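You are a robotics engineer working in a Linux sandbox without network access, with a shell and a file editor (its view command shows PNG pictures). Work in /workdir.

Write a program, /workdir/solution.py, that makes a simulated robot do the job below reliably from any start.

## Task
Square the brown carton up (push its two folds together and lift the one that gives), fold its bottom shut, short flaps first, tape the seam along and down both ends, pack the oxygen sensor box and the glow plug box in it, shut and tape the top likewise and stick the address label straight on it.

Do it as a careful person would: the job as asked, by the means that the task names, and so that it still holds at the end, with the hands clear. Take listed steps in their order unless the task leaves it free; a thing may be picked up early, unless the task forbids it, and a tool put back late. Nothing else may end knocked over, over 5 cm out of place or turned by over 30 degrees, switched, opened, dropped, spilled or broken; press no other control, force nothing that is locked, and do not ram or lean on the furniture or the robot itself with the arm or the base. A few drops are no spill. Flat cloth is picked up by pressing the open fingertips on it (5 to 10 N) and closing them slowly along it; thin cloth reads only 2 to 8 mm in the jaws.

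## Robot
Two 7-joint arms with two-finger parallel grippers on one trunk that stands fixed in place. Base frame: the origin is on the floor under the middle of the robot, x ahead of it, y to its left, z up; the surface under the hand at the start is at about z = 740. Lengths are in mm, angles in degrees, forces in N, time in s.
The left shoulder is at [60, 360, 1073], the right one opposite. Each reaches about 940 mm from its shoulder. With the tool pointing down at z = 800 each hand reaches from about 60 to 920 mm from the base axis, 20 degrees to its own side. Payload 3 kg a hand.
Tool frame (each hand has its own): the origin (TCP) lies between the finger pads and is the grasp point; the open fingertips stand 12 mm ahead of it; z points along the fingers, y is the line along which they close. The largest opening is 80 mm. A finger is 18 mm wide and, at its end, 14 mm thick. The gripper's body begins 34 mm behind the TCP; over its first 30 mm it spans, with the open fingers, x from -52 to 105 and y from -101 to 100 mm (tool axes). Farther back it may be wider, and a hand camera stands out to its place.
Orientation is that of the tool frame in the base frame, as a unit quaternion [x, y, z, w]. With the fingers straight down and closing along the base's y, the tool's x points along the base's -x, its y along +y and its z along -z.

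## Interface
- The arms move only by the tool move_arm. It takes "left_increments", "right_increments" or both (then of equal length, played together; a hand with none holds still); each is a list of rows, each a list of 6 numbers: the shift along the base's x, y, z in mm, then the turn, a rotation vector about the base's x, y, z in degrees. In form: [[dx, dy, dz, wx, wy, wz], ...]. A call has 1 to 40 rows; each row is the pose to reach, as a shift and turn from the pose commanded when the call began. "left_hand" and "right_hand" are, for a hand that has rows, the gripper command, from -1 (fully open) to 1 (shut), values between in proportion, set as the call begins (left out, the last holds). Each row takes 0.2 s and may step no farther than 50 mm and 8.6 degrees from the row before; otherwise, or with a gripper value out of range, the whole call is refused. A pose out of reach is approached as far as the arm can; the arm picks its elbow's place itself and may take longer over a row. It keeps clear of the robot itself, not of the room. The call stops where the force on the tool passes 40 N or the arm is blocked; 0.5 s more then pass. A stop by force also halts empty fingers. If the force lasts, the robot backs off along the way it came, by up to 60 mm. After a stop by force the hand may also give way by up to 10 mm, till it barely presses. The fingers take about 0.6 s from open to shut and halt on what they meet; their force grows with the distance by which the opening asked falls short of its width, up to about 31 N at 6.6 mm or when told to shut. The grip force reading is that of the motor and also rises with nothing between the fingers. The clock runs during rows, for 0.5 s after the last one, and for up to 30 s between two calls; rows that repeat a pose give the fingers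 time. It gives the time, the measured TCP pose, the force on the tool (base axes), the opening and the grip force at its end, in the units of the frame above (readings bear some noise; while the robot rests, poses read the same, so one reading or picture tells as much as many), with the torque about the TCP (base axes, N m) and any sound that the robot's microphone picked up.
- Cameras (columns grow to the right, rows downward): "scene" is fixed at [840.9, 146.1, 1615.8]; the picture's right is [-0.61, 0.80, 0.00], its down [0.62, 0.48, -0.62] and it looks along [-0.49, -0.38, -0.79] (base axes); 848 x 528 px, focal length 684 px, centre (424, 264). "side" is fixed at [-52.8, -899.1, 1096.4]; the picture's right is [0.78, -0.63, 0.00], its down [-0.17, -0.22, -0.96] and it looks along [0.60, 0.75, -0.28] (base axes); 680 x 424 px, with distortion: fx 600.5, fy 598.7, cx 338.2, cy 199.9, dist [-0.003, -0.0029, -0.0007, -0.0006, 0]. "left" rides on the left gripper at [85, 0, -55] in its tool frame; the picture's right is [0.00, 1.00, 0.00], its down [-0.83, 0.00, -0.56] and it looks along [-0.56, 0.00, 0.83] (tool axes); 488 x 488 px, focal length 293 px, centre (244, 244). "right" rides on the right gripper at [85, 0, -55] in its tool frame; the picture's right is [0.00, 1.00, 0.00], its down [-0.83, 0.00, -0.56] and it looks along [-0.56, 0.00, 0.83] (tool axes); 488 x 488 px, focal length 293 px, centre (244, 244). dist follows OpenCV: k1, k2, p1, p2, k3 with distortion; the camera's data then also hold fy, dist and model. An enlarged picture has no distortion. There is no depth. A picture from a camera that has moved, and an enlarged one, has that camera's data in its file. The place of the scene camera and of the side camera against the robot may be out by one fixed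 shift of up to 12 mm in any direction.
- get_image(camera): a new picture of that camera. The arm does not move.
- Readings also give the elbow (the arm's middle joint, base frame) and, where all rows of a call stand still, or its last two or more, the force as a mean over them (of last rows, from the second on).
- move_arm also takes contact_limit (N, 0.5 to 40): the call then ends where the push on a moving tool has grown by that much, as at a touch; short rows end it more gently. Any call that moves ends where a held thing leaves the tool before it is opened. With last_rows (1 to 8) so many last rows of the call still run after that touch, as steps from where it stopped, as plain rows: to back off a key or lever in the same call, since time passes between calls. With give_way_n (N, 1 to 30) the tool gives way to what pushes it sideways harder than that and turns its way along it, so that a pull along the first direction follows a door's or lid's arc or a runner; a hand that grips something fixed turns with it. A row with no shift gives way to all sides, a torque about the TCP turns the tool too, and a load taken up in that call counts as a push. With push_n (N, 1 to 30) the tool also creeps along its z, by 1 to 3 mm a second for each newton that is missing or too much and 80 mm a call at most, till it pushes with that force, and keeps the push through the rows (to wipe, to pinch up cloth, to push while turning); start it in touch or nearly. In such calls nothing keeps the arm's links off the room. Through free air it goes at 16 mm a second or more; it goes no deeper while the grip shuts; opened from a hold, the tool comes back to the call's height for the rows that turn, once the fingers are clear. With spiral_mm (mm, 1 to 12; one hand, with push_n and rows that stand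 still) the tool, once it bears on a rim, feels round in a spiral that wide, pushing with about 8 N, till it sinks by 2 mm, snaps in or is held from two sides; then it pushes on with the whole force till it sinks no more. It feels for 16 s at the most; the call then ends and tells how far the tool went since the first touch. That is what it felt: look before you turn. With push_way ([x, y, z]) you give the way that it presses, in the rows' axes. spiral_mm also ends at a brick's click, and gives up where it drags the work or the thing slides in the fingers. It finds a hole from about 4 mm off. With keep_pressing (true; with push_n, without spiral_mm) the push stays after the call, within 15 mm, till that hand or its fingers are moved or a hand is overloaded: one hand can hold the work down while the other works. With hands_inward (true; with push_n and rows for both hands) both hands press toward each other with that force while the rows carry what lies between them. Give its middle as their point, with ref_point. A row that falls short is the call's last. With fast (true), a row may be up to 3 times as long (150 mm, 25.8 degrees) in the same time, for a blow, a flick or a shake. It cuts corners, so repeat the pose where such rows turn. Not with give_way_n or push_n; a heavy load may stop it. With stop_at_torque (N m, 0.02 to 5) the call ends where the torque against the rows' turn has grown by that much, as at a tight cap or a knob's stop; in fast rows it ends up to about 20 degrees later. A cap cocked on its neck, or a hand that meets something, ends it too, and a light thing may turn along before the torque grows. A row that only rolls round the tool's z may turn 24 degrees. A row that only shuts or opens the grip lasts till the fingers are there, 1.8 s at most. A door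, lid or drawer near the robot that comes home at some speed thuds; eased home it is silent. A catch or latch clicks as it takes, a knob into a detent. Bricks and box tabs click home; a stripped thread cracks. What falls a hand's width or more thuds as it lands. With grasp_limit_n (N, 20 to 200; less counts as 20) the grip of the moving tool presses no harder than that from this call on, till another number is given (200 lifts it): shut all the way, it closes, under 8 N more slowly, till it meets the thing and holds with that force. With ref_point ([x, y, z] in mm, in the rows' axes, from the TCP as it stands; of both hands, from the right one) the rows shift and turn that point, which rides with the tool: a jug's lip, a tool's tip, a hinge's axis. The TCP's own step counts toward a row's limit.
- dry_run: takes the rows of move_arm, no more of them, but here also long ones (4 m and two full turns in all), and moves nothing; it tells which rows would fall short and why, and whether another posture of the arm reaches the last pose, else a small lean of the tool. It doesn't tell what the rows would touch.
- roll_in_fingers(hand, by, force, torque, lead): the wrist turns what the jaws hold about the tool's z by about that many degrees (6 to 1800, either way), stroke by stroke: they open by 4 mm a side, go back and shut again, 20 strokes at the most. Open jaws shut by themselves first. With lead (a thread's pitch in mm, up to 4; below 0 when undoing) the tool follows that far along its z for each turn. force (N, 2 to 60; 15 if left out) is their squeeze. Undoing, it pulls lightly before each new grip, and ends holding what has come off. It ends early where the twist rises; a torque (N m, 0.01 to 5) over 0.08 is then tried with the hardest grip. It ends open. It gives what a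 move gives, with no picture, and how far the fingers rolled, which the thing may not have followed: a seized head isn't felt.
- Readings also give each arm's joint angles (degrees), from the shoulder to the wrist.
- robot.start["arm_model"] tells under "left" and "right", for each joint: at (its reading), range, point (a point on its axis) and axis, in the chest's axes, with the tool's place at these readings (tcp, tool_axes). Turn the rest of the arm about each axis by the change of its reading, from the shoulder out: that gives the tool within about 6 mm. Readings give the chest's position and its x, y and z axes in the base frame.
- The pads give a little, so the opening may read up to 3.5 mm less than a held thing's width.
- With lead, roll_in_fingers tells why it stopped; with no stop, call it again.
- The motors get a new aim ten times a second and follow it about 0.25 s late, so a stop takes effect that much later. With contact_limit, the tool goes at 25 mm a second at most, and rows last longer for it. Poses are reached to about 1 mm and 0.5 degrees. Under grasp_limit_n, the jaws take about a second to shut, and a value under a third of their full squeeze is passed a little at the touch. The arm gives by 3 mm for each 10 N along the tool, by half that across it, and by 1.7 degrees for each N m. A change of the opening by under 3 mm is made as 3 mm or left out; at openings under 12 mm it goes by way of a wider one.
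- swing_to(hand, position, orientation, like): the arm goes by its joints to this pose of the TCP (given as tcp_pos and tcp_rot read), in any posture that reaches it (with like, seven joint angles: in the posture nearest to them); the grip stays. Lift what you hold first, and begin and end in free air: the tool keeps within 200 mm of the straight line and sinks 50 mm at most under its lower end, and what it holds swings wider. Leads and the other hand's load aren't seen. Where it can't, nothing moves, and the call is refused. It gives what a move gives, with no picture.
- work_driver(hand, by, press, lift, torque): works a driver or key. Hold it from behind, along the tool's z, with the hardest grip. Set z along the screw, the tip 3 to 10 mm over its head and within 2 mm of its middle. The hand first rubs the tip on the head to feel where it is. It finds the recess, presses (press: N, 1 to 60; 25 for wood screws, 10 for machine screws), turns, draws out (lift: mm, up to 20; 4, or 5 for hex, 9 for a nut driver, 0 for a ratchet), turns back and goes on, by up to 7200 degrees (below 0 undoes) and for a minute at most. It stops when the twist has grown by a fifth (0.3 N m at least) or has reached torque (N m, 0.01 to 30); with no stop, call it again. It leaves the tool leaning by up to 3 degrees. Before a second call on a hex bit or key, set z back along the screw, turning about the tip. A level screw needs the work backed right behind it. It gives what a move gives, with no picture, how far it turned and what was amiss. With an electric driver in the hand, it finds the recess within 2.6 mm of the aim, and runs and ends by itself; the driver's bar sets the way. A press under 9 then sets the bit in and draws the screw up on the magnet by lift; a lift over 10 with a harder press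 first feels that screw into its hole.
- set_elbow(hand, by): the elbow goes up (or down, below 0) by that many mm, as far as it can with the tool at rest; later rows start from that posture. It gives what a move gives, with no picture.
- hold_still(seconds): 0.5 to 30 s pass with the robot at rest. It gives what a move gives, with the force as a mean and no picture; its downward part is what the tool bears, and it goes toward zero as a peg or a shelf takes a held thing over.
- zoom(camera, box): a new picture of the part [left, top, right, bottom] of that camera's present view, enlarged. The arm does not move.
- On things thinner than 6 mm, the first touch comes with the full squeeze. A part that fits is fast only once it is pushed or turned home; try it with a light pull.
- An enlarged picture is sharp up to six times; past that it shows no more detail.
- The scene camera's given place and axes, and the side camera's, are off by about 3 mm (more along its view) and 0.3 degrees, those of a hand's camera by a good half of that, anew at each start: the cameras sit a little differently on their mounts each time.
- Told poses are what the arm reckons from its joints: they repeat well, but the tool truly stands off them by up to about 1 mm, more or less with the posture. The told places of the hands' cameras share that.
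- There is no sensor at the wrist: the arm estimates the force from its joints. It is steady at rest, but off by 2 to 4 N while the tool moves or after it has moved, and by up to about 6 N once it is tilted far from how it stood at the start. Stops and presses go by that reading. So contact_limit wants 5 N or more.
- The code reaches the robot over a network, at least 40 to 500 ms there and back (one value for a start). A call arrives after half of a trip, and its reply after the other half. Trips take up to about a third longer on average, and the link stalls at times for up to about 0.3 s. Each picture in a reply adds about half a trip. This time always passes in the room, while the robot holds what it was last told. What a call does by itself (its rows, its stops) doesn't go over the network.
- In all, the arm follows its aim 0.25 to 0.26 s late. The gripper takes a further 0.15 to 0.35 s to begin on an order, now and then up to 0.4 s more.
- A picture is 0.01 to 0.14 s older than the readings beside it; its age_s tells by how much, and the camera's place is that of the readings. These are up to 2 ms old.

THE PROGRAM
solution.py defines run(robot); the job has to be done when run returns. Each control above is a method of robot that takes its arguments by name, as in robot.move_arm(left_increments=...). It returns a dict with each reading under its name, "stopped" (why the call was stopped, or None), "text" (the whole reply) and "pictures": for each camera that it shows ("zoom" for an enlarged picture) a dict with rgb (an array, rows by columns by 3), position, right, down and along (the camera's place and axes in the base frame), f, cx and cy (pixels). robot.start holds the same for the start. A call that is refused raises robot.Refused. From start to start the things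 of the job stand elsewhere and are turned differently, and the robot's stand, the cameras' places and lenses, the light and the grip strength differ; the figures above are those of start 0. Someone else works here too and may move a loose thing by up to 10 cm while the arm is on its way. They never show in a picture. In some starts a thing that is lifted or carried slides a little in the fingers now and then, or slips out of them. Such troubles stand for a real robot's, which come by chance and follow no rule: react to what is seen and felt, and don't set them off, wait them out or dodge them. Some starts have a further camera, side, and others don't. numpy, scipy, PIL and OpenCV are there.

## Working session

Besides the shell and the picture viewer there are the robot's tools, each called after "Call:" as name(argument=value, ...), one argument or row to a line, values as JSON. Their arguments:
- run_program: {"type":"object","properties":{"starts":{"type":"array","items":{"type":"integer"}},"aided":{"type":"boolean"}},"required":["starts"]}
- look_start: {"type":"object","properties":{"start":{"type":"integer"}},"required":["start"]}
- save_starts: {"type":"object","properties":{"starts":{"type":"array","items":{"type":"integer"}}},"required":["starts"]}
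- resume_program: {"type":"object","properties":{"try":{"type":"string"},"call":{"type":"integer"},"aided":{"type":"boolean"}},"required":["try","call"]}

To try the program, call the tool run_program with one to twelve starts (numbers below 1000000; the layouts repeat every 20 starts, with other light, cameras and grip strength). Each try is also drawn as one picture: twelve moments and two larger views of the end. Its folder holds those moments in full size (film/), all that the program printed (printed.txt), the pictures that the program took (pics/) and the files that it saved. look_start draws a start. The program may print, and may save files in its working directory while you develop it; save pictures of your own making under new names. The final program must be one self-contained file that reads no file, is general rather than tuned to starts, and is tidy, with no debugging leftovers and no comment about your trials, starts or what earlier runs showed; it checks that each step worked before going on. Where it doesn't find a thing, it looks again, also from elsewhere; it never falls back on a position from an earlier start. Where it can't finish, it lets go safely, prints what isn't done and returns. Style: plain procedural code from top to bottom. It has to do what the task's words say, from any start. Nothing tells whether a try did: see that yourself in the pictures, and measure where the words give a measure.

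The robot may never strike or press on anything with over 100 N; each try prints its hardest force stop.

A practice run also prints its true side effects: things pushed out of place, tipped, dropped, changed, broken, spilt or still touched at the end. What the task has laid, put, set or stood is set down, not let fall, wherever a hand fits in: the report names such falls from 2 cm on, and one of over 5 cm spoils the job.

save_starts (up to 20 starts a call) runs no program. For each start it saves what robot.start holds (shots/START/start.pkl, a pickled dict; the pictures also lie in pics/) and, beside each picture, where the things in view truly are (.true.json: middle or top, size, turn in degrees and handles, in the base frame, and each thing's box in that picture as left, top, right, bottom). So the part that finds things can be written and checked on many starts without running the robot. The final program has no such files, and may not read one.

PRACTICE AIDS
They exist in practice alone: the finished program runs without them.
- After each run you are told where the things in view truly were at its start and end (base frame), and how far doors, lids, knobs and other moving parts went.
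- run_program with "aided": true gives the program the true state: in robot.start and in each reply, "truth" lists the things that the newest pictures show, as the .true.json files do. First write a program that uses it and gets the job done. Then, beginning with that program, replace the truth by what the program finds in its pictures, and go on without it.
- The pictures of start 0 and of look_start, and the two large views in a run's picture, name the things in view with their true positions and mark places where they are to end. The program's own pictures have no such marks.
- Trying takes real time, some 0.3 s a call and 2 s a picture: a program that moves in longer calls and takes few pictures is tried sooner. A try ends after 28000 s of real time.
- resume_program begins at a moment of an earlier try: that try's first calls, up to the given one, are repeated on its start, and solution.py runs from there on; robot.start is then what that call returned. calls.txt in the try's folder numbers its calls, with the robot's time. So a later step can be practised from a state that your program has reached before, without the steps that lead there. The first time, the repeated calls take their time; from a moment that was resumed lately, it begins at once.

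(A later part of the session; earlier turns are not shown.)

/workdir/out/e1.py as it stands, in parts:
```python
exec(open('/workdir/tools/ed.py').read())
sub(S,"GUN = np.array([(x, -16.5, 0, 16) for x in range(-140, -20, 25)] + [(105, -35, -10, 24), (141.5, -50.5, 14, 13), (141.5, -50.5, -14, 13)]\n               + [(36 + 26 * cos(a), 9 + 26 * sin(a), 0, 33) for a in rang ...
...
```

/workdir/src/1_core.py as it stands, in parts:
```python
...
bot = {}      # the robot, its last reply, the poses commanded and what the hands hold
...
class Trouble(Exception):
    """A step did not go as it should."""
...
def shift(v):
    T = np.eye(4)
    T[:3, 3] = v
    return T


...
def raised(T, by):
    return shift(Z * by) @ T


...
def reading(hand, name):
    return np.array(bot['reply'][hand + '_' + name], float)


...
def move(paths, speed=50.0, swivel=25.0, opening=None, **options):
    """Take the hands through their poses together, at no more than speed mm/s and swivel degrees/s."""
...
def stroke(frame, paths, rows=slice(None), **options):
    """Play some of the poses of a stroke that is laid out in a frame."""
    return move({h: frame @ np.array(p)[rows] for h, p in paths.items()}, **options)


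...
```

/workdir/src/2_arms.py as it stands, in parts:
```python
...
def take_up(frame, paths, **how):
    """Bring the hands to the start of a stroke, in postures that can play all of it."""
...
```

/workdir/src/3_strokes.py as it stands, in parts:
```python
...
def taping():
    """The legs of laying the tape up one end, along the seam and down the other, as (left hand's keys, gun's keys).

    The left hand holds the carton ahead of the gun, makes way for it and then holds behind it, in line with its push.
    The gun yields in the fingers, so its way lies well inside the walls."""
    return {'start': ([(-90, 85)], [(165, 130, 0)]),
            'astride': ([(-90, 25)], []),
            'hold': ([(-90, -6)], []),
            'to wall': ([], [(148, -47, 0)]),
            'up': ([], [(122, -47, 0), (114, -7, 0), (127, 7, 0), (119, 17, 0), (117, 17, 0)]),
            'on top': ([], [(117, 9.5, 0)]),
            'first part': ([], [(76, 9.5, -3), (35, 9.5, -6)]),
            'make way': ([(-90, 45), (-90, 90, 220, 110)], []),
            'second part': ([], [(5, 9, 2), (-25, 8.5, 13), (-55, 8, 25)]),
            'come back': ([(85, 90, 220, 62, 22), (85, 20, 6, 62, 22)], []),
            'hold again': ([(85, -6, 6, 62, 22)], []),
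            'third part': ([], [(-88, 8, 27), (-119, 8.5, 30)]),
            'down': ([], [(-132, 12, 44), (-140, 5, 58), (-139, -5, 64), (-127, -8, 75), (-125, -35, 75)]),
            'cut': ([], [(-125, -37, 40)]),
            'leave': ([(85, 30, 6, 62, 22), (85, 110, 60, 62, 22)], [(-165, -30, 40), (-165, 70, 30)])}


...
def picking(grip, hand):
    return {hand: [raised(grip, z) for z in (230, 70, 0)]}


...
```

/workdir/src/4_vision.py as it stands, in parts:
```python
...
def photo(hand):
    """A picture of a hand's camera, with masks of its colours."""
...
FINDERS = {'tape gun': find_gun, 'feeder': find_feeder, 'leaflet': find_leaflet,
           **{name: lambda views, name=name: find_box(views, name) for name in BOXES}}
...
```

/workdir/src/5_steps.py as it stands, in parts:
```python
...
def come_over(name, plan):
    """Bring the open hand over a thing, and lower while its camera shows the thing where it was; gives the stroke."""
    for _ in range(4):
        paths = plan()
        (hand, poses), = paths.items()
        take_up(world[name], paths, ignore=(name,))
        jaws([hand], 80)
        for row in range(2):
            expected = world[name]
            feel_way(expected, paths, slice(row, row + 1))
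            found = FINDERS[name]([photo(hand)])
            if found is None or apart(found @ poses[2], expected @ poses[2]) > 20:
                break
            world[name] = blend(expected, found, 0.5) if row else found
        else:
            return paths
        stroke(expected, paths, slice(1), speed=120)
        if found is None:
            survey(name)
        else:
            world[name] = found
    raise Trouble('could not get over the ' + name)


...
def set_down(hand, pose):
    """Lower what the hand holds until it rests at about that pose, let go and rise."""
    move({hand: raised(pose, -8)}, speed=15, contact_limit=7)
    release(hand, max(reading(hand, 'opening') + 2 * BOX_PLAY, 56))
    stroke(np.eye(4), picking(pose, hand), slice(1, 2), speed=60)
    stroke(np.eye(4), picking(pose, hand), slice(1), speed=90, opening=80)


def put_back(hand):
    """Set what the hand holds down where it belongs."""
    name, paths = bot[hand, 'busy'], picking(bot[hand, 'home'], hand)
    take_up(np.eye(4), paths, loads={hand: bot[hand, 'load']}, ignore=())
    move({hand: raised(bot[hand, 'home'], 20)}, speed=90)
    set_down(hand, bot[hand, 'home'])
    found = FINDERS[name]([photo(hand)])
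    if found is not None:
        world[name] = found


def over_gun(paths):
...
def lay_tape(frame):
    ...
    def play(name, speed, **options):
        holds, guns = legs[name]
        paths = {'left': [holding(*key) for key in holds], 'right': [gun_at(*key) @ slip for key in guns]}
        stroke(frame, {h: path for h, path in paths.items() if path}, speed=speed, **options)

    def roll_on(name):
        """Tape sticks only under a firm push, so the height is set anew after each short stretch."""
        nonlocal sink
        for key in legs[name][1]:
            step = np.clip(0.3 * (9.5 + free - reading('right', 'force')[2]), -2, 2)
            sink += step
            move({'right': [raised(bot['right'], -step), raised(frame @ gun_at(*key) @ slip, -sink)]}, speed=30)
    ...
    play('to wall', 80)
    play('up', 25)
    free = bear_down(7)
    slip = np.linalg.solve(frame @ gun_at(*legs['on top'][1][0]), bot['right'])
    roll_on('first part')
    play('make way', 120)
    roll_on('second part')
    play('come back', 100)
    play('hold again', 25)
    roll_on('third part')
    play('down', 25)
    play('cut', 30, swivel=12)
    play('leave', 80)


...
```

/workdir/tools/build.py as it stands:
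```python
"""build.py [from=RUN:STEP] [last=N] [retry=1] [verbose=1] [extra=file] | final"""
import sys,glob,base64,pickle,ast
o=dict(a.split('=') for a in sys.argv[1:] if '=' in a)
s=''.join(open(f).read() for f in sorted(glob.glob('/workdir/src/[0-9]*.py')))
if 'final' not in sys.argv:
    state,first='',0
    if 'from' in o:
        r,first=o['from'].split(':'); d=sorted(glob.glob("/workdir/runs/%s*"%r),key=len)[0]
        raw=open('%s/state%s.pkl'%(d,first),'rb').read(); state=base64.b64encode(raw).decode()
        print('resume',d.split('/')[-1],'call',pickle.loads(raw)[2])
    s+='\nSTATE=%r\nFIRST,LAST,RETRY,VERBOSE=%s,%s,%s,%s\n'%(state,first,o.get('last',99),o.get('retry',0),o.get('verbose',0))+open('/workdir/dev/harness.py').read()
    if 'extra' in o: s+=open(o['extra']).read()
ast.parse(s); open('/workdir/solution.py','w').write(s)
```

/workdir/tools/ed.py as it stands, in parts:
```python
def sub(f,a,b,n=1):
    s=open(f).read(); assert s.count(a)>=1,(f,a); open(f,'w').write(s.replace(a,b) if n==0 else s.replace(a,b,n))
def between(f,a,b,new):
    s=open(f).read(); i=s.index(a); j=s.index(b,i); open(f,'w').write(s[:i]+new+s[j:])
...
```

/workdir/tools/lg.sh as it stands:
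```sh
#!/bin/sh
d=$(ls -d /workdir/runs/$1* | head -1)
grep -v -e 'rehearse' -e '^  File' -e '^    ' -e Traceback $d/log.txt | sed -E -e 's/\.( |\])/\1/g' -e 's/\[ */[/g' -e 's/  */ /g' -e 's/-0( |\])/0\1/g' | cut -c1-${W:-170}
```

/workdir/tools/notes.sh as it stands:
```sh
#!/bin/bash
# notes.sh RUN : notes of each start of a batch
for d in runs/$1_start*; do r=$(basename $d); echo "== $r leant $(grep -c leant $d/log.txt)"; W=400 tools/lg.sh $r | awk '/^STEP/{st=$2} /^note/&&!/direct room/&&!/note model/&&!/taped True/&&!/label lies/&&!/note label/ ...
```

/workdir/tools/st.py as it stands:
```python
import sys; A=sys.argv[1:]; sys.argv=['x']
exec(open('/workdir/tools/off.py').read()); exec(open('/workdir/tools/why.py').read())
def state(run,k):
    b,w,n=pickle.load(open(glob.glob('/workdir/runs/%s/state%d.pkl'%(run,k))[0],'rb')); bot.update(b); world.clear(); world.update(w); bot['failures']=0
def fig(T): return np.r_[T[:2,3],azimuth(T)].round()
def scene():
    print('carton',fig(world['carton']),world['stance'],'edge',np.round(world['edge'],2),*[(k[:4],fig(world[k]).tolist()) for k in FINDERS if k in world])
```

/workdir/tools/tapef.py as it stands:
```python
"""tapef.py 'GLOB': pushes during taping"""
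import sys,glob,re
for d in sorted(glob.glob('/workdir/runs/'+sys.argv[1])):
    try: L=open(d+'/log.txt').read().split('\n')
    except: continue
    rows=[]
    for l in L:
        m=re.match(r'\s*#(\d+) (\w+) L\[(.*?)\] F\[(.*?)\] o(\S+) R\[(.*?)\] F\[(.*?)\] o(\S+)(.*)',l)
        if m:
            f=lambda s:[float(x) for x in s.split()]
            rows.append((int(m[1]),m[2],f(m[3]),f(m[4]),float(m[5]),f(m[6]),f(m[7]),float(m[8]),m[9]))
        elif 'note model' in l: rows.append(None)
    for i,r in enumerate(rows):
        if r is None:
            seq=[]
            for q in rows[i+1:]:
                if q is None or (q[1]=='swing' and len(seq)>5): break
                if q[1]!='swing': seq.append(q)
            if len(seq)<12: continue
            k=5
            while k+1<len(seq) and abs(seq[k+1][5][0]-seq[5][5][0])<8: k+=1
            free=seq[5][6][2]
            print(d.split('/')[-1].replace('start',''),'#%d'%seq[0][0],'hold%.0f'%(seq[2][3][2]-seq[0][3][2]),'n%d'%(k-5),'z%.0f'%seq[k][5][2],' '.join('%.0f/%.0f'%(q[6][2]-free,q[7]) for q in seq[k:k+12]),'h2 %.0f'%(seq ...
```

```bash
cd /workdir && cat src/4_vision.py
```

```text
# ------------------------------------------------------------------ seeing
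# A shape is a list of convex pieces, each given by its corners. A thing is found by moving its shape
# until the outline covers the pixels of its colour.
BOXES = {'oxygen sensor box': ((130.0, 50.0, 40.0), 'blue'), 'glow plug box': ((110.0, 45.0, 35.0), 'orange')}
FEEDER_HALF = np.array([59.0, 60.0, FEEDER_HEIGHT / 2])
LEAFLET_HALF = np.array([96.5, 210.0, 132.5])
FINE = 2                              # masks are finer than pictures by this much


def project(view, points):
    d = points - view['position']
    scale = view['f'] / np.maximum(d @ view['along'], 20)
    return np.stack([view['cx'] + scale * (d @ view['right']), view['cy'] + scale * (d @ view['down'])], -1)


def sight(view, pixels):
    column, row = pixels[..., :1] - view['cx'], pixels[..., 1:] - view['cy']
    return view['along'] + (column * view['right'] + row * view['down']) / view['f']


def on_plane(view, pixels, z):
    rays = sight(view, pixels)
    return view['position'] + rays * (z - view['position'][2]) / np.minimum(rays[..., 2:], -0.05)


def outline(view, shape, pose, hiding=()):
    mask = np.zeros(view['seen'].shape, np.uint8)
    for pieces, shown in ((shape, 1), (hiding, 0)):
        for piece in pieces:
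            pixels = (project(view, apply(pose, piece)) * FINE - 0.5) * 16
            cv2.fillConvexPoly(mask, cv2.convexHull(pixels.clip(-2e5, 2e5).round().astype(np.int32)), shown, cv2.LINE_8, 4)
    return mask


def unhidden(view, pixels):
    """Where a hand's picture shows neither its own open fingers nor the other arm."""
    column, row = pixels[..., 0] - view['cx'], pixels[..., 1] - view['cy']
    middles, radii = arm_now(other(view['hand']))
    middles = middles - view['position']
    rays = sight(view, pixels[4::8, 4::8])
    ahead = np.maximum(rays @ middles.T / np.linalg.norm(rays, axis=2, keepdims=True), 0)
    hidden = ((middles ** 2).sum(axis=1) - ahead ** 2 < (radii + 10) ** 2).any(axis=2)
    return ((row < 64) | (np.abs(column) < 92) & (row < 215)) & (cv2.resize(hidden.astype(np.uint8), row.shape) == 0)


def balanced(view, rgb):
    """The picture's colours as shares of the bare table's, which evens out colour cast and shade."""
    x, y = view['ground'][..., 0], view['ground'][..., 1]
    near, depth = (world['edge'][0] + 20, 420) if world.get('edge') else (450, 170)
    over = view['seen'] & (x > near) & (x < near + depth) & (y > -750) & (y < 250)
    tint = np.log(rgb / rgb[..., 1:2])
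    if (view['hand'], 'cast') not in bot:
        sample = tint[over]
        blue = sample[:, 2] - sample[:, 0]
        bot[view['hand'], 'cast'] = np.median(sample[np.abs(blue - np.percentile(blue, 70)) < 0.05], axis=0)
    cast = bot[view['hand'], 'cast']
    bare = over & (np.abs(tint - cast).max(axis=2) < 0.07)
    green = rgb[..., 1]
    shade = usual = np.percentile(green[bare], 60) if bare.sum() > 2000 else 170.0
    for _ in range(3):
        weight = (bare & (green > 0.72 * shade) & (green < 1.15 * shade)).astype(np.float32)
        shade = (cv2.blur(weight * green, (241, 241)) + 0.01 * usual) / (cv2.blur(weight, (241, 241)) + 0.01)
    return (rgb / np.exp(cast) / shade[..., None]).astype(np.float32)


def photo(hand):
    """A picture of a hand's camera, with masks of its colours."""
    view = dict(call('get_image', camera=hand)['pictures'][hand], hand=hand)
    rgb = cv2.resize(cv2.GaussianBlur(view['rgb'].astype(np.float32), (0, 0), 0.7), None, fx=FINE, fy=FINE) + 1
    pixels = (np.dstack(np.mgrid[:len(rgb), :len(rgb)][::-1]) + 0.5) / FINE
    view.update(seen=unhidden(view, pixels), ground=on_plane(view, pixels, TABLE))
    hue, strength, light = cv2.split(cv2.cvtColor(balanced(view, rgb), cv2.COLOR_RGB2HSV))
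    hue = (hue + 180) % 360 - 180
    view.update(hue=hue, strength=strength, light=light, colours={
        'table': (strength < 0.12) & (light > 0.68),
        'brown': (hue > 24) & (hue < 50) & (strength > 0.22) & (light > 0.12),
        'orange': (hue > 7) & (hue < 26.5) & (strength > 0.18) & (light > 0.7),
        'red': (hue > -15) & (hue < 9) & (strength > 0.33) & (light > 0.25),
        'blue': (hue > -155) & (hue < -105) & (strength > 0.14) & (light > 0.4),
        'dark': (strength < 0.3) & (light < 0.7),
        'cream': (strength < 0.22) & ((hue > 10) & (hue < 70) & (strength > 0.045) & (light > 0.8) | (rgb.max(axis=2) > 250))})
    return view


def votes(view, table=-1.0, rest=0.0, **colours):
    """How much each pixel speaks for a thing: so much for each colour named, for the bare table and for the rest."""
    weight = np.where(view['colours']['table'], table, rest)
    for colour, value in colours.items():
        weight[view['colours'][colour]] = value
    return cv2.GaussianBlur((weight * view['seen']).astype(np.float32), (0, 0), 1.5)


def fit(views, weights, shape_of, guesses, steps=(), inverted=(), hiding=(), tries=3):
    """The best (x, y, azimuth, further figures of the shape) near the guesses, and the share of its outline that agrees.

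    Inverted are pieces of the shape that must not have its colour; hiding are pieces of any colour that lie over it."""
    def total(masks):
        return sum(cv2.mean(w, m)[0] * cv2.countNonZero(m) for w, m in zip(weights, masks))

    def cover(figures):
        pose, shape = place(*figures[:3]), shape_of(*figures[3:])
        masks = [outline(view, shape, pose, hiding) for view in views]
        return total(masks) - (2 * total([outline(view, inverted, pose) for view in views]) if inverted else 0), masks

    def climb(figures, scale):
        simplex = np.vstack([figures, figures + np.diag([16, 16, 8, *steps]) * scale])
        result = minimize(lambda f: -cover(f)[0], figures, method='Nelder-Mead',
                          options=dict(initial_simplex=simplex, xatol=abs(scale), fatol=np.inf, maxfev=100 * len(figures)))
        return result.fun, result.x
    starts = sorted(np.array(guesses, float), key=lambda g: -cover(g)[0])[:tries]
    figures = min((climb(g, 2) for g in starts), key=lambda c: c[0])[1]
    for scale in (-1, 0.4, -0.15):
        figures = climb(figures, scale)[1]
    score, masks = cover(figures)
    area = sum(np.count_nonzero(m[v['seen']]) for v, m in zip(views, masks))
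    spill = [w[(cv2.dilate(m, np.ones((25, 25))) > cv2.dilate(m, np.ones((7, 7)))) & v['seen']]
             for v, w, m in zip(views, weights, masks)]
    return figures, score / max(area, 1500) - max(0, np.mean(np.r_[np.concatenate(spill), -1] > 0.5) - 0.1)


def figures_of(frame):
    return (*frame[:2, 3], azimuth(frame))


def turned_like(figures, last):
    """The frame of a thing that looks the same after half a turn, the way round that is nearer to the last."""
    return place(*figures[:2], (figures[2] - azimuth(last) + 90) % 180 - 90 + azimuth(last))


def colour_share(view, colour, shape, pose):
    """How much of a shape's outline has a colour."""
    mask = (outline(view, shape, pose) > 0) & view['seen']
    return np.count_nonzero(view['colours'][colour][mask]) / max(np.count_nonzero(mask), 200)


def over_table(points):
    depth = points[..., 0] - world['edge'][0] - world['edge'][1] * points[..., 1]
    return (depth > 0) & (depth < 650) & (points[..., 1] > -950) & (points[..., 1] < 450)


def blobs(view, colour, z, least):
    """The place at a height, and the hull in the picture, of each patch of a colour on the table that covers so many mm2."""
    mask = cv2.morphologyEx((view['colours'][colour] & view['seen']).astype(np.uint8), cv2.MORPH_CLOSE, np.ones((9, 9)))
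    for contour in cv2.findContours(mask, cv2.RETR_EXTERNAL, cv2.CHAIN_APPROX_NONE)[0]:
        point = on_plane(view, contour[:, 0].mean(axis=0) / FINE, TABLE + z)
        area = cv2.contourArea(contour) * ((point - view['position']) @ view['along'] / view['f'] / FINE) ** 2
        if area > least and over_table(point):
            yield point, cv2.convexHull(contour)


def patches(views, colour, z, least):
    return [point for view in views for point, _ in blobs(view, colour, z, least)]


def block(pose, low, high):
    return pose @ shift((np.array(low) + high) / 2), (np.array(high) - low) / 2


def lying_shape(angle):
    folds = [(LENGTH / 2 - a - b * cos(angle), BOARD + b * sin(angle)) for a in (0, LENGTH) for b in (0, WIDTH)]
    return [np.array([(x + BOARD * sin(angle) * dx, y, z + dz)
                      for x, z in folds for y in (-RIM, RIM) for dx in (-1, 1) for dz in (-BOARD, BOARD)])]


def standing_shape(height, angles, skew=0.0):
    """The carton with the middle of its walls at a height; the upper flaps (+x, -x, +y, -y) are folded in by the angles."""
    shape = [corners(-HALF, HALF * (1, 1, -1))] if height < RIM else []
    for outward, hinge, angle in zip((X, -X, Y, -Y), (SHORT_HINGE, SHORT_HINGE, LONG_HINGE, LONG_HINGE), angles):
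        across = np.cross(Z, outward)
        ends = np.outer([-1, 1], across * (HALF @ np.abs(across)))
        top = outward * (HALF @ np.abs(outward)) + Z * hinge[2]
        tip = top + (Z * cos(angle) - outward * sin(angle)) * FLAP
        shape += [np.vstack([ends + top, ends + top * (1, 1, 0) - Z * height]), np.vstack([ends * 0.97 + top, ends * 0.97 + tip])]
    return [piece @ np.array([X, (sin(skew), cos(skew), 0), Z]) + Z * height for piece in shape]


def on_end_shape():
    return [apply(on_end(np.eye(4)), corners(-OPEN, HALF))]


def gun_shape(rest):
    """Handle and roll, and the steel plate where it lies over them."""
    ring = np.array([(cos(a), sin(a), 0) for a in range(0, 360, 15)]) * ROLL_RADIUS + ROLL
    pieces = corners((-153.5, -27, -15), (-24, -6, 15)), np.vstack([ring + Z * 24, ring - Z * 24])
    plate = np.array([(x, y, -29) for x, y in ((-38, 22), (66, 22), (146, -49), (140, -58), (-38, -31))])
    return [apply(GUN_RESTS[rest], piece) for piece in pieces], [apply(GUN_RESTS[rest], plate)] * (rest == 'plate up')


def find_gun(views):
    """The tape gun's frame on the table; notes which way it rests."""
    for view in views:
        colours, scale = view['colours'], (view['ground'] - view['position']) @ view['along'] / view['f'] / FINE
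        from_red = cv2.distanceTransform((~colours['red']).astype(np.uint8), cv2.DIST_L2, 3) * scale
        colours['tape'] = (colours['brown'] | colours['orange']) & (from_red < 85)
    weights = [votes(v, brown=-0.2, tape=0.3, red=1) for v in views]
    spots, fits = patches(views, 'red', 35, 700), []
    for rest in GUN_RESTS if spots else ():
        shape, plate = gun_shape(rest)
        guesses = [(*(p - turn(Z, a)[:3, :3] @ piece.mean(axis=0))[:2], a)
                   for p in spots for a in range(0, 360, 10) for piece in shape]
        guesses += [figures_of(world['tape gun'])] if 'tape gun' in world else []
        figures, quality = fit(views, weights, lambda: shape, guesses, hiding=plate, tries=8)
        pose = place(*figures)
        agreement = sum(w[outline(v, shape, pose, plate) > 0].sum() for v, w in zip(views, weights))
        fits += [(agreement, rest, pose)] if quality > 0.4 else []
    if not fits:
        return None
    _, world['gun rest'], pose = max(fits, key=lambda f: f[0])
    parts = ((-154, -27, -29), (-18, -6, 16)), ((-18, -45, -29), (90, 63, 29)), ((90, -63, -29), (154, -10, 29))
    world['blocks']['tape gun'] = [block(pose @ GUN_RESTS[world['gun rest']], *part) for part in parts]
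    return pose


def find_box(views, name):
    """A box's frame on the table; its print is bridged by the hull of its colour."""
    size, colour = BOXES[name]
    low, high = np.multiply(size, (-0.5, -0.5, 0)), np.multiply(size, (0.5, 0.5, 1))
    guesses = [(p[0], p[1], a) for p in patches(views, colour, size[2], 400) for a in range(0, 180, 20)]
    if not guesses:
        return None
    for view in views:
        mask = np.zeros(view['seen'].shape, np.uint8)
        for _, hull in blobs(view, colour, size[2], 300):
            cv2.fillConvexPoly(mask, hull, 1)
        view['colours']['box'] = mask > 0
    weights = [votes(v, rest=-0.5, box=1, red=-1) for v in views]
    figures, quality = fit(views, weights, lambda: [corners(low, high)], guesses)
    if quality < 0.5:
        return None
    world['blocks'][name] = [block(place(*figures), low, high)]
    return turned_like(figures, world.get(name, np.eye(4)))


def label_shape():
    return [corners((-LABEL_LENGTH / 2, -LABEL_WIDTH / 2, 0), (LABEL_LENGTH / 2, LABEL_WIDTH / 2, 0))]


def find_feeder(views):
    """The dark feeder round its pale label, with x pointing away from the end where the label sticks out."""
    low, high = FEEDER_HALF * (-1, -1, 0), FEEDER_HALF * (1, 1, 2)
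    label = label_shape()[0] + (LABEL_OFFSET, 0, FEEDER_HEIGHT)
    guesses = [(p[0] + x, p[1] + y, a) for p in patches(views, 'dark', 45, 4000)
               for x, y, a in itertools.product((-25, 0, 25), (-25, 0, 25), range(0, 360, 30))]
    guesses += [figures_of(world['feeder'])] if 'feeder' in world else []
    if not guesses:
        return None
    weights = [votes(v, rest=-1, dark=1) for v in views]
    figures, quality = fit(views, weights, lambda: [corners(low, high), label], guesses, inverted=[label])
    if quality < 0.5:
        return None
    pose = place(*figures)
    world['blocks']['feeder'] = [block(pose, low, high), block(pose, label.min(axis=0) - Z * 5, label.max(axis=0))]
    return pose


def find_leaflet(views):
    """The leaflet leans away from the robot."""
    x, y, z = LEAFLET_HALF
    shape = [np.array([(-x, -y, 0), (-x, y, 0), (x, -y, 2 * z), (x, y, 2 * z)])]
    weights = [votes(v, rest=-0.3, brown=0, cream=1) for v in views]
    figures, quality = fit(views, weights, lambda: shape,
                           list(itertools.product(range(650, 1101, 75), range(-600, 101, 100), [0])))
    if quality < 0.25:
        return None
    pose = place(*figures)
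    lean = pose @ shift(Z * z) @ turn(Y, np.degrees(np.arctan2(x, z)))
    world['blocks']['leaflet'] = [block(lean, (0, -y, -np.hypot(x, z)), (40, y, np.hypot(x, z)))]
    return pose


def find_edge(views):
    """The near edge of the table as (x at y = 0, slope): the line with light beyond it and dark before it."""
    points = np.concatenate([v['ground'][v['seen']][::7] for v in views])
    light = np.concatenate([((v['light'] > 0.62) | v['colours']['brown'])[v['seen']][::7] for v in views])
    near = (points[:, 1] > -650) & (points[:, 1] < 200)
    lines = []
    for slope in np.linspace(-0.3, 0.3, 25):
        x = points[near, 0] - slope * points[near, 1]
        bright, count = (np.convolve(np.histogram(x, np.arange(100, 650, 4), weights=w)[0], np.ones(8), 'valid')
                         for w in (light[near] * 1.0, None))
        share = (bright + 5) / (count + 10)
        step = share[8:] - share[:-8]
        lines.append((step.max(), 132 + 4 * step.argmax(), slope))
    contrast, x, slope = max(lines)
    return (x, slope) if contrast > 0.35 else None


def camera_pose(target, side, slant, distance, aim):
    """The tool pose whose camera looks down at the target from one side, the fingers pointing short of it by the angle aim."""
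    out = np.array([cos(side), sin(side), 0])
    T = tool((0, 0, 0), -Z * cos(slant - aim) - out * sin(slant - aim), out)
    return shift(target + (Z * cos(slant) + out * sin(slant)) * distance - T[:3, :3] @ (85, 0, -55)) @ T


def free_hands():
    return [h for h in HANDS if not bot[h, 'busy']]


OWN_SIDES = [{'left': (60, 100, 140, 180), 'right': (-20, -60, -100, -140)}]


def look(target, distance, again=0, slants=(20, 30), sides=OWN_SIDES, aim=19):
    """Pictures of a place by the free hands, from one of several sets of sides; each look again comes from elsewhere."""
    hands, options = free_hands(), []
    for some in sides:
        ways = [[(side + 20 * again, slant + 5 * again) for side in some[h] for slant in slants] for h in hands]
        options += itertools.product(*ways)

    def lay_out(option):
        return {h: [camera_pose(np.array(target), *way, distance + 40 * again, aim)] for h, way in zip(hands, option)}
    take_up(np.eye(4), lay_out(easiest(options, lay_out, ignore=())), ignore=())
    if min(reading(h, 'opening') for h in hands) < 75:
        jaws(hands, 80)
    return [photo(h) for h in hands]


FINDERS = {'tape gun': find_gun, 'feeder': find_feeder, 'leaflet': find_leaflet,
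           **{name: lambda views, name=name: find_box(views, name) for name in BOXES}}


def overview(again=0):
    views = []
    for x, back in ((400, 16), (540, 8)):
        fingers = -Z * cos(back) - X * sin(back)
        take_up(np.eye(4), {h: [tool((x - 40 * again, -220 + (240 + 60 * again) * SIDE[h], 1220), fingers, -X)]
                            for h in free_hands()})
        if min(reading(h, 'opening') for h in free_hands()) < 75:
            jaws(free_hands(), 80)
        views += [photo(h) for h in free_hands()]
    return views


def note_things(names, views):
    """Note where these things lie; gives those that do not show."""
    found = {name: FINDERS[name](views) for name in names}
    world.update({name: pose for name, pose in found.items() if pose is not None})
    return [name for name in names if found[name] is None]


def survey(*names):
    """Look over the whole table for its edge and for these things; gives the pictures."""
    for again in range(3):
        views = overview(again)
        world['edge'] = world.get('edge') or find_edge(views)
        if world['edge']:
            names = note_things(names, views)
            if not names:
                return views
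    raise Trouble('could not find the ' + (', the '.join(names) or 'table'))


def look_round():
    """Loose things may have been moved since they were last seen."""
    rest = world.get('gun rest')
    note_things([name for name in ('tape gun', *BOXES) if name in world['blocks']], overview())
    world['gun rest'] = rest


def fit_carton(views, shape_of, guesses, steps):
    weights = []
    for view in views:
        mask = ((view['colours']['brown'] | view['colours']['orange']) & view['seen']).astype(np.uint8)
        if world['packed']:
            cv2.drawContours(mask, cv2.findContours(mask, cv2.RETR_EXTERNAL, cv2.CHAIN_APPROX_SIMPLE)[0], -1, 1, -1)
        view['colours']['carton'] = mask > 0
        weights.append(votes(view, rest=-0.5, carton=1))
        for name in ('tape gun', 'feeder', *BOXES):
            for T, half in world['blocks'].get(name, ()):
                weights[-1][outline(view, [corners(-half, half)], T) > 0] *= 0.3
    return fit(views, weights, shape_of, guesses, steps)


# The ways the carton can stand: its shape, guesses at the shape's figures and first steps for them.
FLAP_GUESSES = [(0, 0, -5, -5, 0), (90, 90, -10, -10, 0), (90, 90, 50, 50, 0), (90, 90, 90, 90, 0)]
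STANCES = {'lying': (lying_shape, [(2,), (30,), (60,), (90,)], [8]),
           'bottom up': (lambda *f: standing_shape(RIM, f[:4], f[4]), FLAP_GUESSES, [12, 12, 12, 12, 6]),
           'on end': (on_end_shape, [()], []),
           'upright': (lambda *f: standing_shape(HALF[2], f[:4], f[4]), FLAP_GUESSES, [12, 12, 12, 12, 6]),
           'shut': (lambda: standing_shape(HALF[2], [90] * 4), [()], [])}


def find_carton(*stances):
    """Look for the carton where it should be, then all about; notes which way it stands and gives its frame on the table."""
    misses = 0
    for _ in range(5):
        last, (middle, half) = world['carton'], world['blocks']['carton'][0]
        slants = (20, 30) if half[2] < 20 else (42, 50) if stances == ('lying',) else (30, 42)
        views = look(middle[:3, 3], min(3 * np.linalg.norm(half), 600), misses % 3, slants) if misses != 2 else survey()
        places = [figures_of(last)]
        places += [(*p[:2], azimuth(last) + a)
                   for p in patches(views, 'brown', half[2], 15000) for a in (-60, -30, 0, 30, 60, 90)]
        fits = []
        for stance in stances:
            shape_of, guesses, steps = STANCES[stance]
            fits.append((*fit_carton(views, shape_of, [(*p, *g) for p in places for g in guesses], steps), stance))
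        found, quality, stance = max(fits, key=lambda f: f[1])
        if quality < 0.78:
            misses += 1
            continue
        note_carton(turned_like(found, last), stance, *found[3:])
        if np.linalg.norm(world['blocks']['carton'][0][0][:3, 3] - middle[:3, 3]) < 70:
            return world['carton']
    raise Trouble('the carton does not look as it should')


def note_carton(frame, stance, *figures):
    points = np.vstack(STANCES[stance][0](*figures))
    world.update(carton=frame, stance=stance, figures=figures)
    world['blocks']['carton'] = [block(frame, points.min(axis=0), points.max(axis=0))]


def carton_has_moved(view):
    """Whether bare table shows well within the outline that the carton should have."""
    mask = outline(view, STANCES[world['stance']][0](*world['figures']), world['carton'])
    inside = (cv2.erode(mask, np.ones((31, 31))) > 0) & view['seen']
    return np.count_nonzero(view['colours']['table'] & inside) > 0.08 * np.count_nonzero(inside) + 2000


def colours_at(view, frame, x, y, z):
    pixels = project(view, apply(frame, np.stack(np.broadcast_arrays(x, y, z), axis=-1))).astype(np.float32)
    return cv2.remap(cv2.GaussianBlur(view['rgb'].astype(np.float32), (0, 0), 1.5), pixels - 0.5, None, cv2.INTER_LINEAR) + 1


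def tape_contrast(view, frame, along):
    """How much the colour on both sides of the seam differs from the board farther out, along it and on down the ends."""
    s, y = np.meshgrid(along, (-8, 8, -52, 52), indexing='ij')
    x = s.clip(-HALF[0], HALF[0])
    rgb = colours_at(view, frame, x, y, HALF[2] - np.abs(s - x))
    tint = np.log(rgb / rgb[..., 1:2])
    contrast = np.linalg.norm(tint[:, :2] - tint[:, 2:].mean(axis=1, keepdims=True), axis=2).min(axis=1)
    facing = np.sign(along) * ((view['position'] - frame[:3, 3]) @ frame[:3, 0]) > HALF[0] + 40
    return contrast * ((np.abs(along) < HALF[0]) | facing)


def is_taped(frame):
    """Whether tape shows all along the seam and down both ends, in pictures from either end."""
    ahead, aside = azimuth(frame), np.array([10, 22, 34])
    sides = [{'left': ahead + aside, 'right': ahead + 180 + aside}, {'left': ahead + 180 - aside, 'right': ahead - aside}]
    views = look(apply(frame, Z * HALF[2]), 330, slants=(50, 56), sides=sides, aim=45)
    top, first, last = (np.max([tape_contrast(view, frame, along) for view in views], axis=0)
                        for along in (np.arange(-110, 111, 5), HALF[0] + np.arange(20, 36, 3), -HALF[0] - np.arange(20, 36, 3)))
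    return min(top.min(), np.median(first), np.median(last)) > 0.035


def label_is_on(view, feeder):
    """The label is far brighter than the top of the feeder beyond it."""
    green = colours_at(view, feeder, *np.meshgrid((-30, -15, 0, 15, 45), range(-30, 31, 10)), FEEDER_HEIGHT)[..., 1]
    return np.median(green[:, :-1]) > 1.5 * np.median(green[:, -1])


def find_label(views, frame):
    """The label on the top of the shut carton, in the carton's frame."""
    label = raised(np.eye(4), 2 * HALF[2])
    weights = []
    for view in views:
        top = outline(view, [corners(-HALF * (1, 1, -1), HALF)], frame)
        pale = votes(view, table=1, rest=0.3, cream=1, brown=-1, orange=-1, red=-1)
        weights.append(np.where(top > 0, pale, -1).astype(np.float32))
    figures, quality = fit(views, weights, lambda: [apply(label, label_shape()[0])], [figures_of(frame @ shift(LABEL_PLACE))])
    return np.linalg.solve(frame, place(*figures, 2 * HALF[2])) if quality > 0.4 else None
```

```bash
cd /workdir && cat > /tmp/e.py <<'E'
exec(open('/workdir/tools/ed.py').read())
sub(S,"""[(122, -47, 0), (114, -7, 0), (127, 7, 0), (119, 17, 0), (117, 17, 0)]),
            'on top': ([], [(117, 9.5, 0)]),
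            'first part': ([], [(76, 9.5, -3), (35, 9.5, -6)]),""","""[(123, -47, 0), (114, -7, 0), (127, 7, 0), (119, 17, 0), (107, 17, 0)]),
            'on top': ([], [(107, 9.5, 0)]),
            'first part': ([], [(71, 9.5, -3), (35, 9.5, -6)]),""")
sub(P,"reading('right', 'force')[2]), -2, 2)","reading('right', 'force')[2]), -4, 2)")
sub(P,"""    play('hold again', 25)
""","""    unloaded = reading('left', 'force')[2]
    play('hold again', 25)
    if reading('left', 'force')[2] - unloaded < 2.5:
        raise Trouble('the carton has slid away under the gun')
""")
between(P,"def put_back(hand):","    found = FINDERS[name]([photo(hand)])\n    if found is not None:",'''def put_back(hand):
    """Set what the hand holds down where it belongs, or farther out if something is in the way there."""
    name = bot[hand, 'busy']
    for out in (0, 150, 300):
        pose = shift(X * out) @ bot[hand, 'home']
        take_up(np.eye(4), picking(pose, hand), loads={hand: bot[hand, 'load']}, ignore=())
        if not move({hand: raised(pose, 20)}, contact_limit=15):
            break
        stroke(np.eye(4), picking(pose, hand), slice(1))
    set_down(hand, pose)
''')
E
python3 /tmp/e.py; grep -n -A16 "def put_back" src/5_steps.py; cat tools/ed.py
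```

```text
281:def put_back(hand):
282-    """Set what the hand holds down where it belongs, or farther out if something is in the way there."""
283-    name = bot[hand, 'busy']
284-    for out in (0, 150, 300):
285-        pose = shift(X * out) @ bot[hand, 'home']
286-        take_up(np.eye(4), picking(pose, hand), loads={hand: bot[hand, 'load']}, ignore=())
287-        if not move({hand: raised(pose, 20)}, contact_limit=15):
288-            break
289-        stroke(np.eye(4), picking(pose, hand), slice(1))
290-    set_down(hand, pose)
291-    found = FINDERS[name]([photo(hand)])
292-    if found is not None:
293-        world[name] = found
294-
295-
296-def over_gun(paths):
297-    rest = world['gun rest']
def sub(f,a,b,n=1):
    s=open(f).read(); assert s.count(a)>=1,(f,a); open(f,'w').write(s.replace(a,b) if n==0 else s.replace(a,b,n))
def between(f,a,b,new):
    s=open(f).read(); i=s.index(a); j=s.index(b,i); open(f,'w').write(s[:i]+new+s[j:])
C,A,S,V,P=['/workdir/src/'+f for f in ('1_core.py','2_arms.py','3_strokes.py','4_vision.py','5_steps.py')]
```

```bash
cd /workdir && python3 tools/build.py last=7 verbose=1 retry=1
```

```text
(no output)
```

Call:
run_program(
  starts=[60,56],
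  aided=true,
)

```text
start 60: the program ran to its end; ended at 626 s after 224 calls; force stops 0; side effects: none; picture: runs/121_start60/film.png
truly, at the start (base frame, mm): brown carton middle [370.0, -215.0, 742.0], turned -90.0 degrees; oxygen sensor box middle [353.0, -21.0, 760.0], turned 133.0 degrees; brown carton inside top [325.0, -215.0, 828.0], turned -90.0 degrees; glow plug box middle [326.0, 179.0, 757.0], turned -155.0 degrees; address label middle [485.0, 40.0, 815.0], turned -90.0 degrees; label feeder middle [511.0, 40.0, 777.0], turned -90.0 degrees; brown carton back top flap middle [464.0, -385.0, 752.0], turned to 0.0 degrees (shut 90.0, open 0.0); brown carton right top flap middle [460.0, -420.0, 745.0], turned to -0.0 degrees (shut 90.0, open 0.0); brown carton back wall middle [370.0, -385.0, 752.0], turned to 178.0 degrees (shut 90.0, open 0.0); brown carton front top flap middle [464.0, -215.0, 742.0], turned to 0.0 degrees (shut 90.0, open 0.0); brown carton left top flap middle [460.0, -180.0, 749.0], turned to 0.0 degrees (shut 90.0, open 0.0); brown carton right wall middle [370.0, -420.0, 745.0], turned to 2.0 degrees (shut 90.0, open 0.0); leaflet middle [769.0, -300.0, 873.0], turned -90.0 degrees; brown carton left wall middle [370.0, -180.0, 749.0], turned to 2.0 degrees (shut 90.0, open 0.0); brown carton back bottom flap middle [276.0, -385.0, 752.0], turned to 0.0 degrees (shut 90.0, open 0.0); brown carton right bottom flap middle [280.0, -420.0, 745.0], turned to -0.0 degrees (shut 90.0, open 0.0)
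truly, at the end (base frame, mm): brown carton middle [375.0, -149.0, 876.0], turned -138.0 degrees; oxygen sensor box middle [353.0, -21.0, 760.0], turned 133.0 degrees; brown carton inside top [433.0, -214.0, 921.0], turned -138.0 degrees; glow plug box middle [326.0, 179.0, 757.0], turned -155.0 degrees; address label middle [485.0, 40.0, 815.0], turned -90.0 degrees; brown carton right bottom flap middle [373.0, -268.0, 918.0], turned to 96.6 degrees (shut 90.0, open 0.0); brown carton left bottom flap middle [491.0, -162.0, 918.0], turned to 97.0 degrees (shut 90.0, open 0.0); brown carton front bottom flap middle [404.0, -181.0, 927.0], turned to 90.6 degrees (shut 90.0, open 0.0); brown carton right wall middle [341.0, -296.0, 876.0], turned to 89.0 degrees (shut 90.0, open 0.0); brown carton back bottom flap middle [460.0, -249.0, 927.0], turned to 90.5 degrees (shut 90.0, open 0.0); brown carton left wall middle [523.0, -134.0, 876.0], turned to 89.0 degrees (shut 90.0, open 0.0); brown carton back wall middle [489.0, -281.0, 876.0], turned to 91.0 degrees (shut 90.0, open 0.0); brown carton left top flap middle [523.0, -134.0, 787.0], turned to 0.0 degrees (shut 90.0, open 0.0); label feeder middle [511.0, 40.0, 777.0], turned -90.0 degrees; brown carton right top flap middle [341.0, -296.0, 787.0], turned to -0.0 degrees (shut 90.0, open 0.0); brown carton front top flap middle [376.0, -149.0, 783.0], turned to 0.3 degrees (shut 90.0, open 0.0)
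truly, parts that move: brown carton back top flap turns from 90 (shut) to 0 (open) degrees: 0 at the start, -0.4 to 1.9 on the way, 1.3 at the end; brown carton right top flap turns from 90 (shut) to 0 (open) degrees: -0 at the start, -0 to -0 on the way, -0 at the end; brown carton back wall turns from 90 (shut) to 0 (open) degrees: 178 at the start, 45 to 178 on the way, 91 at the end; brown carton front top flap turns from 90 (shut) to 0 (open) degrees: 0 at the start, 0 to 1.4 on the way, 0.3 at the end; brown carton left top flap turns from 90 (shut) to 0 (open) degrees: 0 at the start, 0 to 0 on the way, 0 at the end; brown carton right wall turns from 90 (shut) to 0 (open) degrees: 2 at the start, 2 to 135 on the way, 89 at the end; brown carton left wall turns from 90 (shut) to 0 (open) degrees: 2 at the start, 2 to 135 on the way, 89 at the end; brown carton back bottom flap turns from 90 (shut) to 0 (open) degrees: 0 at the start, -11.9 to 90.6 on the way, 90.5 at the end
DONE to 6 call 224 MB 364 cpu 207

start 56: the program ran to its end; ended at 599 s after 225 calls; force stops 0; side effects: none; picture: runs/121_start56/film.png
truly, at the start (base frame, mm): brown carton middle [421.0, -102.0, 742.0], turned -85.0 degrees; oxygen sensor box middle [357.0, 129.0, 760.0], turned -177.0 degrees; brown carton inside top [377.0, -106.0, 828.0], turned -85.0 degrees; glow plug box middle [296.0, 239.0, 757.0], turned 77.0 degrees; address label middle [485.0, 140.0, 815.0], turned -90.0 degrees; brown carton back top flap middle [531.0, -262.0, 752.0], turned to 0.0 degrees (shut 90.0, open 0.0); brown carton back wall middle [437.0, -271.0, 752.0], turned to 178.0 degrees (shut 90.0, open 0.0); brown carton right top flap middle [530.0, -298.0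, 745.0], turned to -0.0 degrees (shut 90.0, open 0.0); brown carton right wall middle [441.0, -306.0, 745.0], turned to 2.0 degrees (shut 90.0, open 0.0); label feeder middle [511.0, 140.0, 777.0], turned -90.0 degrees; brown carton back bottom flap middle [344.0, -280.0, 752.0], turned to 0.0 degrees (shut 90.0, open 0.0); brown carton front top flap middle [515.0, -93.0, 742.0], turned to 0.0 degrees (shut 90.0, open 0.0); brown carton right bottom flap middle [351.0, -315.0, 745.0], turned to -0.0 degrees (shut 90.0, open 0.0); brown carton left top flap middle [507.0, -59.0, 749.0], turned to 0.0 degrees (shut 90.0, open 0.0); brown carton left wall middle [418.0, -67.0, 749.0], turned to 2.0 degrees (shut 90.0, open 0.0); leaflet middle [769.0, -200.0, 873.0], turned -90.0 degrees
truly, at the end (base frame, mm): brown carton middle [354.0, -94.0, 876.0], turned -132.0 degrees; oxygen sensor box middle [357.0, 129.0, 760.0], turned -177.0 degrees; brown carton inside top [418.0, -152.0, 921.0], turned -132.0 degrees; glow plug box middle [296.0, 239.0, 757.0], turned 77.0 degrees; address label middle [485.0, 140.0, 815.0], turned -90.0 degrees; brown carton left bottom flap middle [470.0, -94.0, 918.0], turned to 96.9 degrees (shut 90.0, open 0.0); brown carton right bottom flap middle [365.0, -211.0, 918.0], turned to 96.3 degrees (shut 90.0, open 0.0); brown carton left wall middle [499.0, -62.0, 876.0], turned to 89.3 degrees (shut 90.0, open 0.0); brown carton back bottom flap middle [450.0, -182.0, 927.0], turned to 90.5 degrees (shut 90.0, open 0.0); brown carton right wall middle [336.0, -243.0, 876.0], turned to 89.3 degrees (shut 90.0, open 0.0); brown carton front bottom flap middle [386.0, -123.0, 927.0], turned to 90.6 degrees (shut 90.0, open 0.0);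 brown carton back wall middle [482.0, -211.0, 876.0], turned to 90.7 degrees (shut 90.0, open 0.0); brown carton left top flap middle [499.0, -62.0, 787.0], turned to 0.0 degrees (shut 90.0, open 0.0); brown carton right top flap middle [336.0, -243.0, 787.0], turned to -0.0 degrees (shut 90.0, open 0.0); label feeder middle [511.0, 140.0, 777.0], turned -90.0 degrees; brown carton back top flap middle [481.0, -211.0, 783.0], turned to 1.2 degrees (shut 90.0, open 0.0)
truly, parts that move: brown carton back top flap turns from 90 (shut) to 0 (open) degrees: 0 at the start, 0 to 1.6 on the way, 1.2 at the end; brown carton back wall turns from 90 (shut) to 0 (open) degrees: 178 at the start, 45 to 178 on the way, 90.7 at the end; brown carton right top flap turns from 90 (shut) to 0 (open) degrees: -0 at the start, -0 to -0 on the way, -0 at the end; brown carton right wall turns from 90 (shut) to 0 (open) degrees: 2 at the start, 2 to 135 on the way, 89.3 at the end; brown carton back bottom flap turns from 90 (shut) to 0 (open) degrees: 0 at the start, -12.1 to 90.6 on the way, 90.5 at the end; brown carton front top flap turns from 90 (shut) to 0 (open) degrees: 0 at the start, 0 to 1.3 on the way, 0.5 at the end; brown carton right bottom flap turns from 90 (shut) to 0 (open) degrees: -0 at the start, -0 to 172 on the way, 96.3 at the end; brown carton left top flap turns from 90 (shut) to 0 (open) degrees: 0 at the start, 0 to 0 on the way, 0 at the end
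DONE to 6 call 225 MB 364 cpu 229
```

```bash
cd /workdir && python3 tools/tapef.py '121_*'; tools/notes.sh 121; cat tools/tails.py; python3 tools/tails.py /tmp/t.png '121_*'
```

```text
121_56 #179 hold9 n5 z1117 7/22 9/22 8/22 10/22 11/22 12/22 7/22 9/22 8/22 10/22 6/22 2/22 h2 7
121_60 #178 hold11 n6 z1117 12/22 8/22 7/22 8/22 13/22 10/22 12/22 11/22 10/22 10/22 7/22 0/23 h2 10
== 121_start56 leant 0
== 121_start60 leant 0
# tails.py out.png RUNGLOB... : rectified end walls (first | last) of each tape check
import re,json
exec(open('/workdir/tools/st.py').read())
def events(d):
    out=[]; f=None
    for l in open(d+'/log.txt'):
        m=re.match(r' carton (bottom up|upright) \[([^]]*)\]',l)
        if m: f=place(*map(float,m.group(2).split()),RIM if m.group(1)=='bottom up' else HALF[2])
        if l.startswith('note taped'): out.append((f,l.split()[-1]))
    return out
tiles=[]
for g in A[1:]:
  for d in sorted(glob.glob('/workdir/runs/'+g)):
    if not glob.glob(d+'/log.txt'): continue
    js=[(j,json.load(open(j))) for j in sorted(glob.glob(d+'/pics/*.json'))]; used=set()
    for f,ok in events(d):
        t=apply(f,Z*HALF[2]).ravel(); pair=[]
        for s in (1,-1):
            c=[(j,v) for j,v in js if j.endswith(('left.json','right.json')) and j not in used and abs(np.linalg.norm(t-v['position'])-330)<6 and abs(unit(t-v['position'])@v['right'])<0.012 and 0.5<unit(v['position']-t)[2]<0.7 and (v['position']-t)@f[:3,0]*s>150]
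            if not c: pair.append(np.zeros((105,105,3),np.uint8)); continue
            j,v=c[0]; used.add(j); v={k:np.array(x) if isinstance(x,list) else x for k,x in v.items()}; im=cv2.imread(j[:-4]+'png')
            dz,y=np.meshgrid(np.arange(0,70,2/3),np.arange(-35,35,2/3),indexing='ij')
            px=project(v,apply(f,np.stack(np.broadcast_arrays(s*HALF[0],y,HALF[2]-dz),-1))).astype(np.float32)
            r=cv2.remap(im,px-0.5,None,cv2.INTER_LINEAR).astype(np.float32); r=np.clip((r/np.median(r[-15:].reshape(-1,3),axis=0)-1)*330+128,0,255).astype(np.uint8)
            for k in (20,40,60): r[int(k*1.5),:6]=255
            pair.append(r[:105,:105])
        T=np.hstack(pair+[np.zeros((105,4,3),np.uint8)]); cv2.putText(T,d.split('/')[-1].replace('start','')+('b' if f[2,3]>850 else 't')+ok[0],(8,102),0,0.4,(0,255,255),1); tiles.append(T)
n=6; tiles+=[np.zeros_like(tiles[0])]*(-len(tiles)%n)
cv2.imwrite(A[0],np.vstack([np.hstack(tiles[i:i+n]) for i in range(0,len(tiles),n)]))
```

View /tmp/t.png

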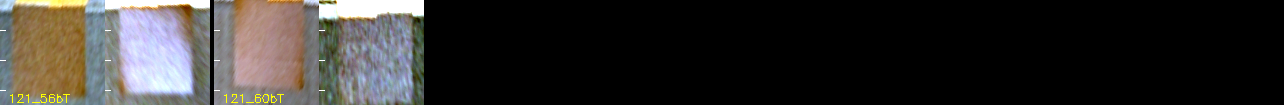

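```bash
cd /workdir && python3 tools/build.py final && cp solution.py /workdir/final_v17.py
```

```text
(no output)
```

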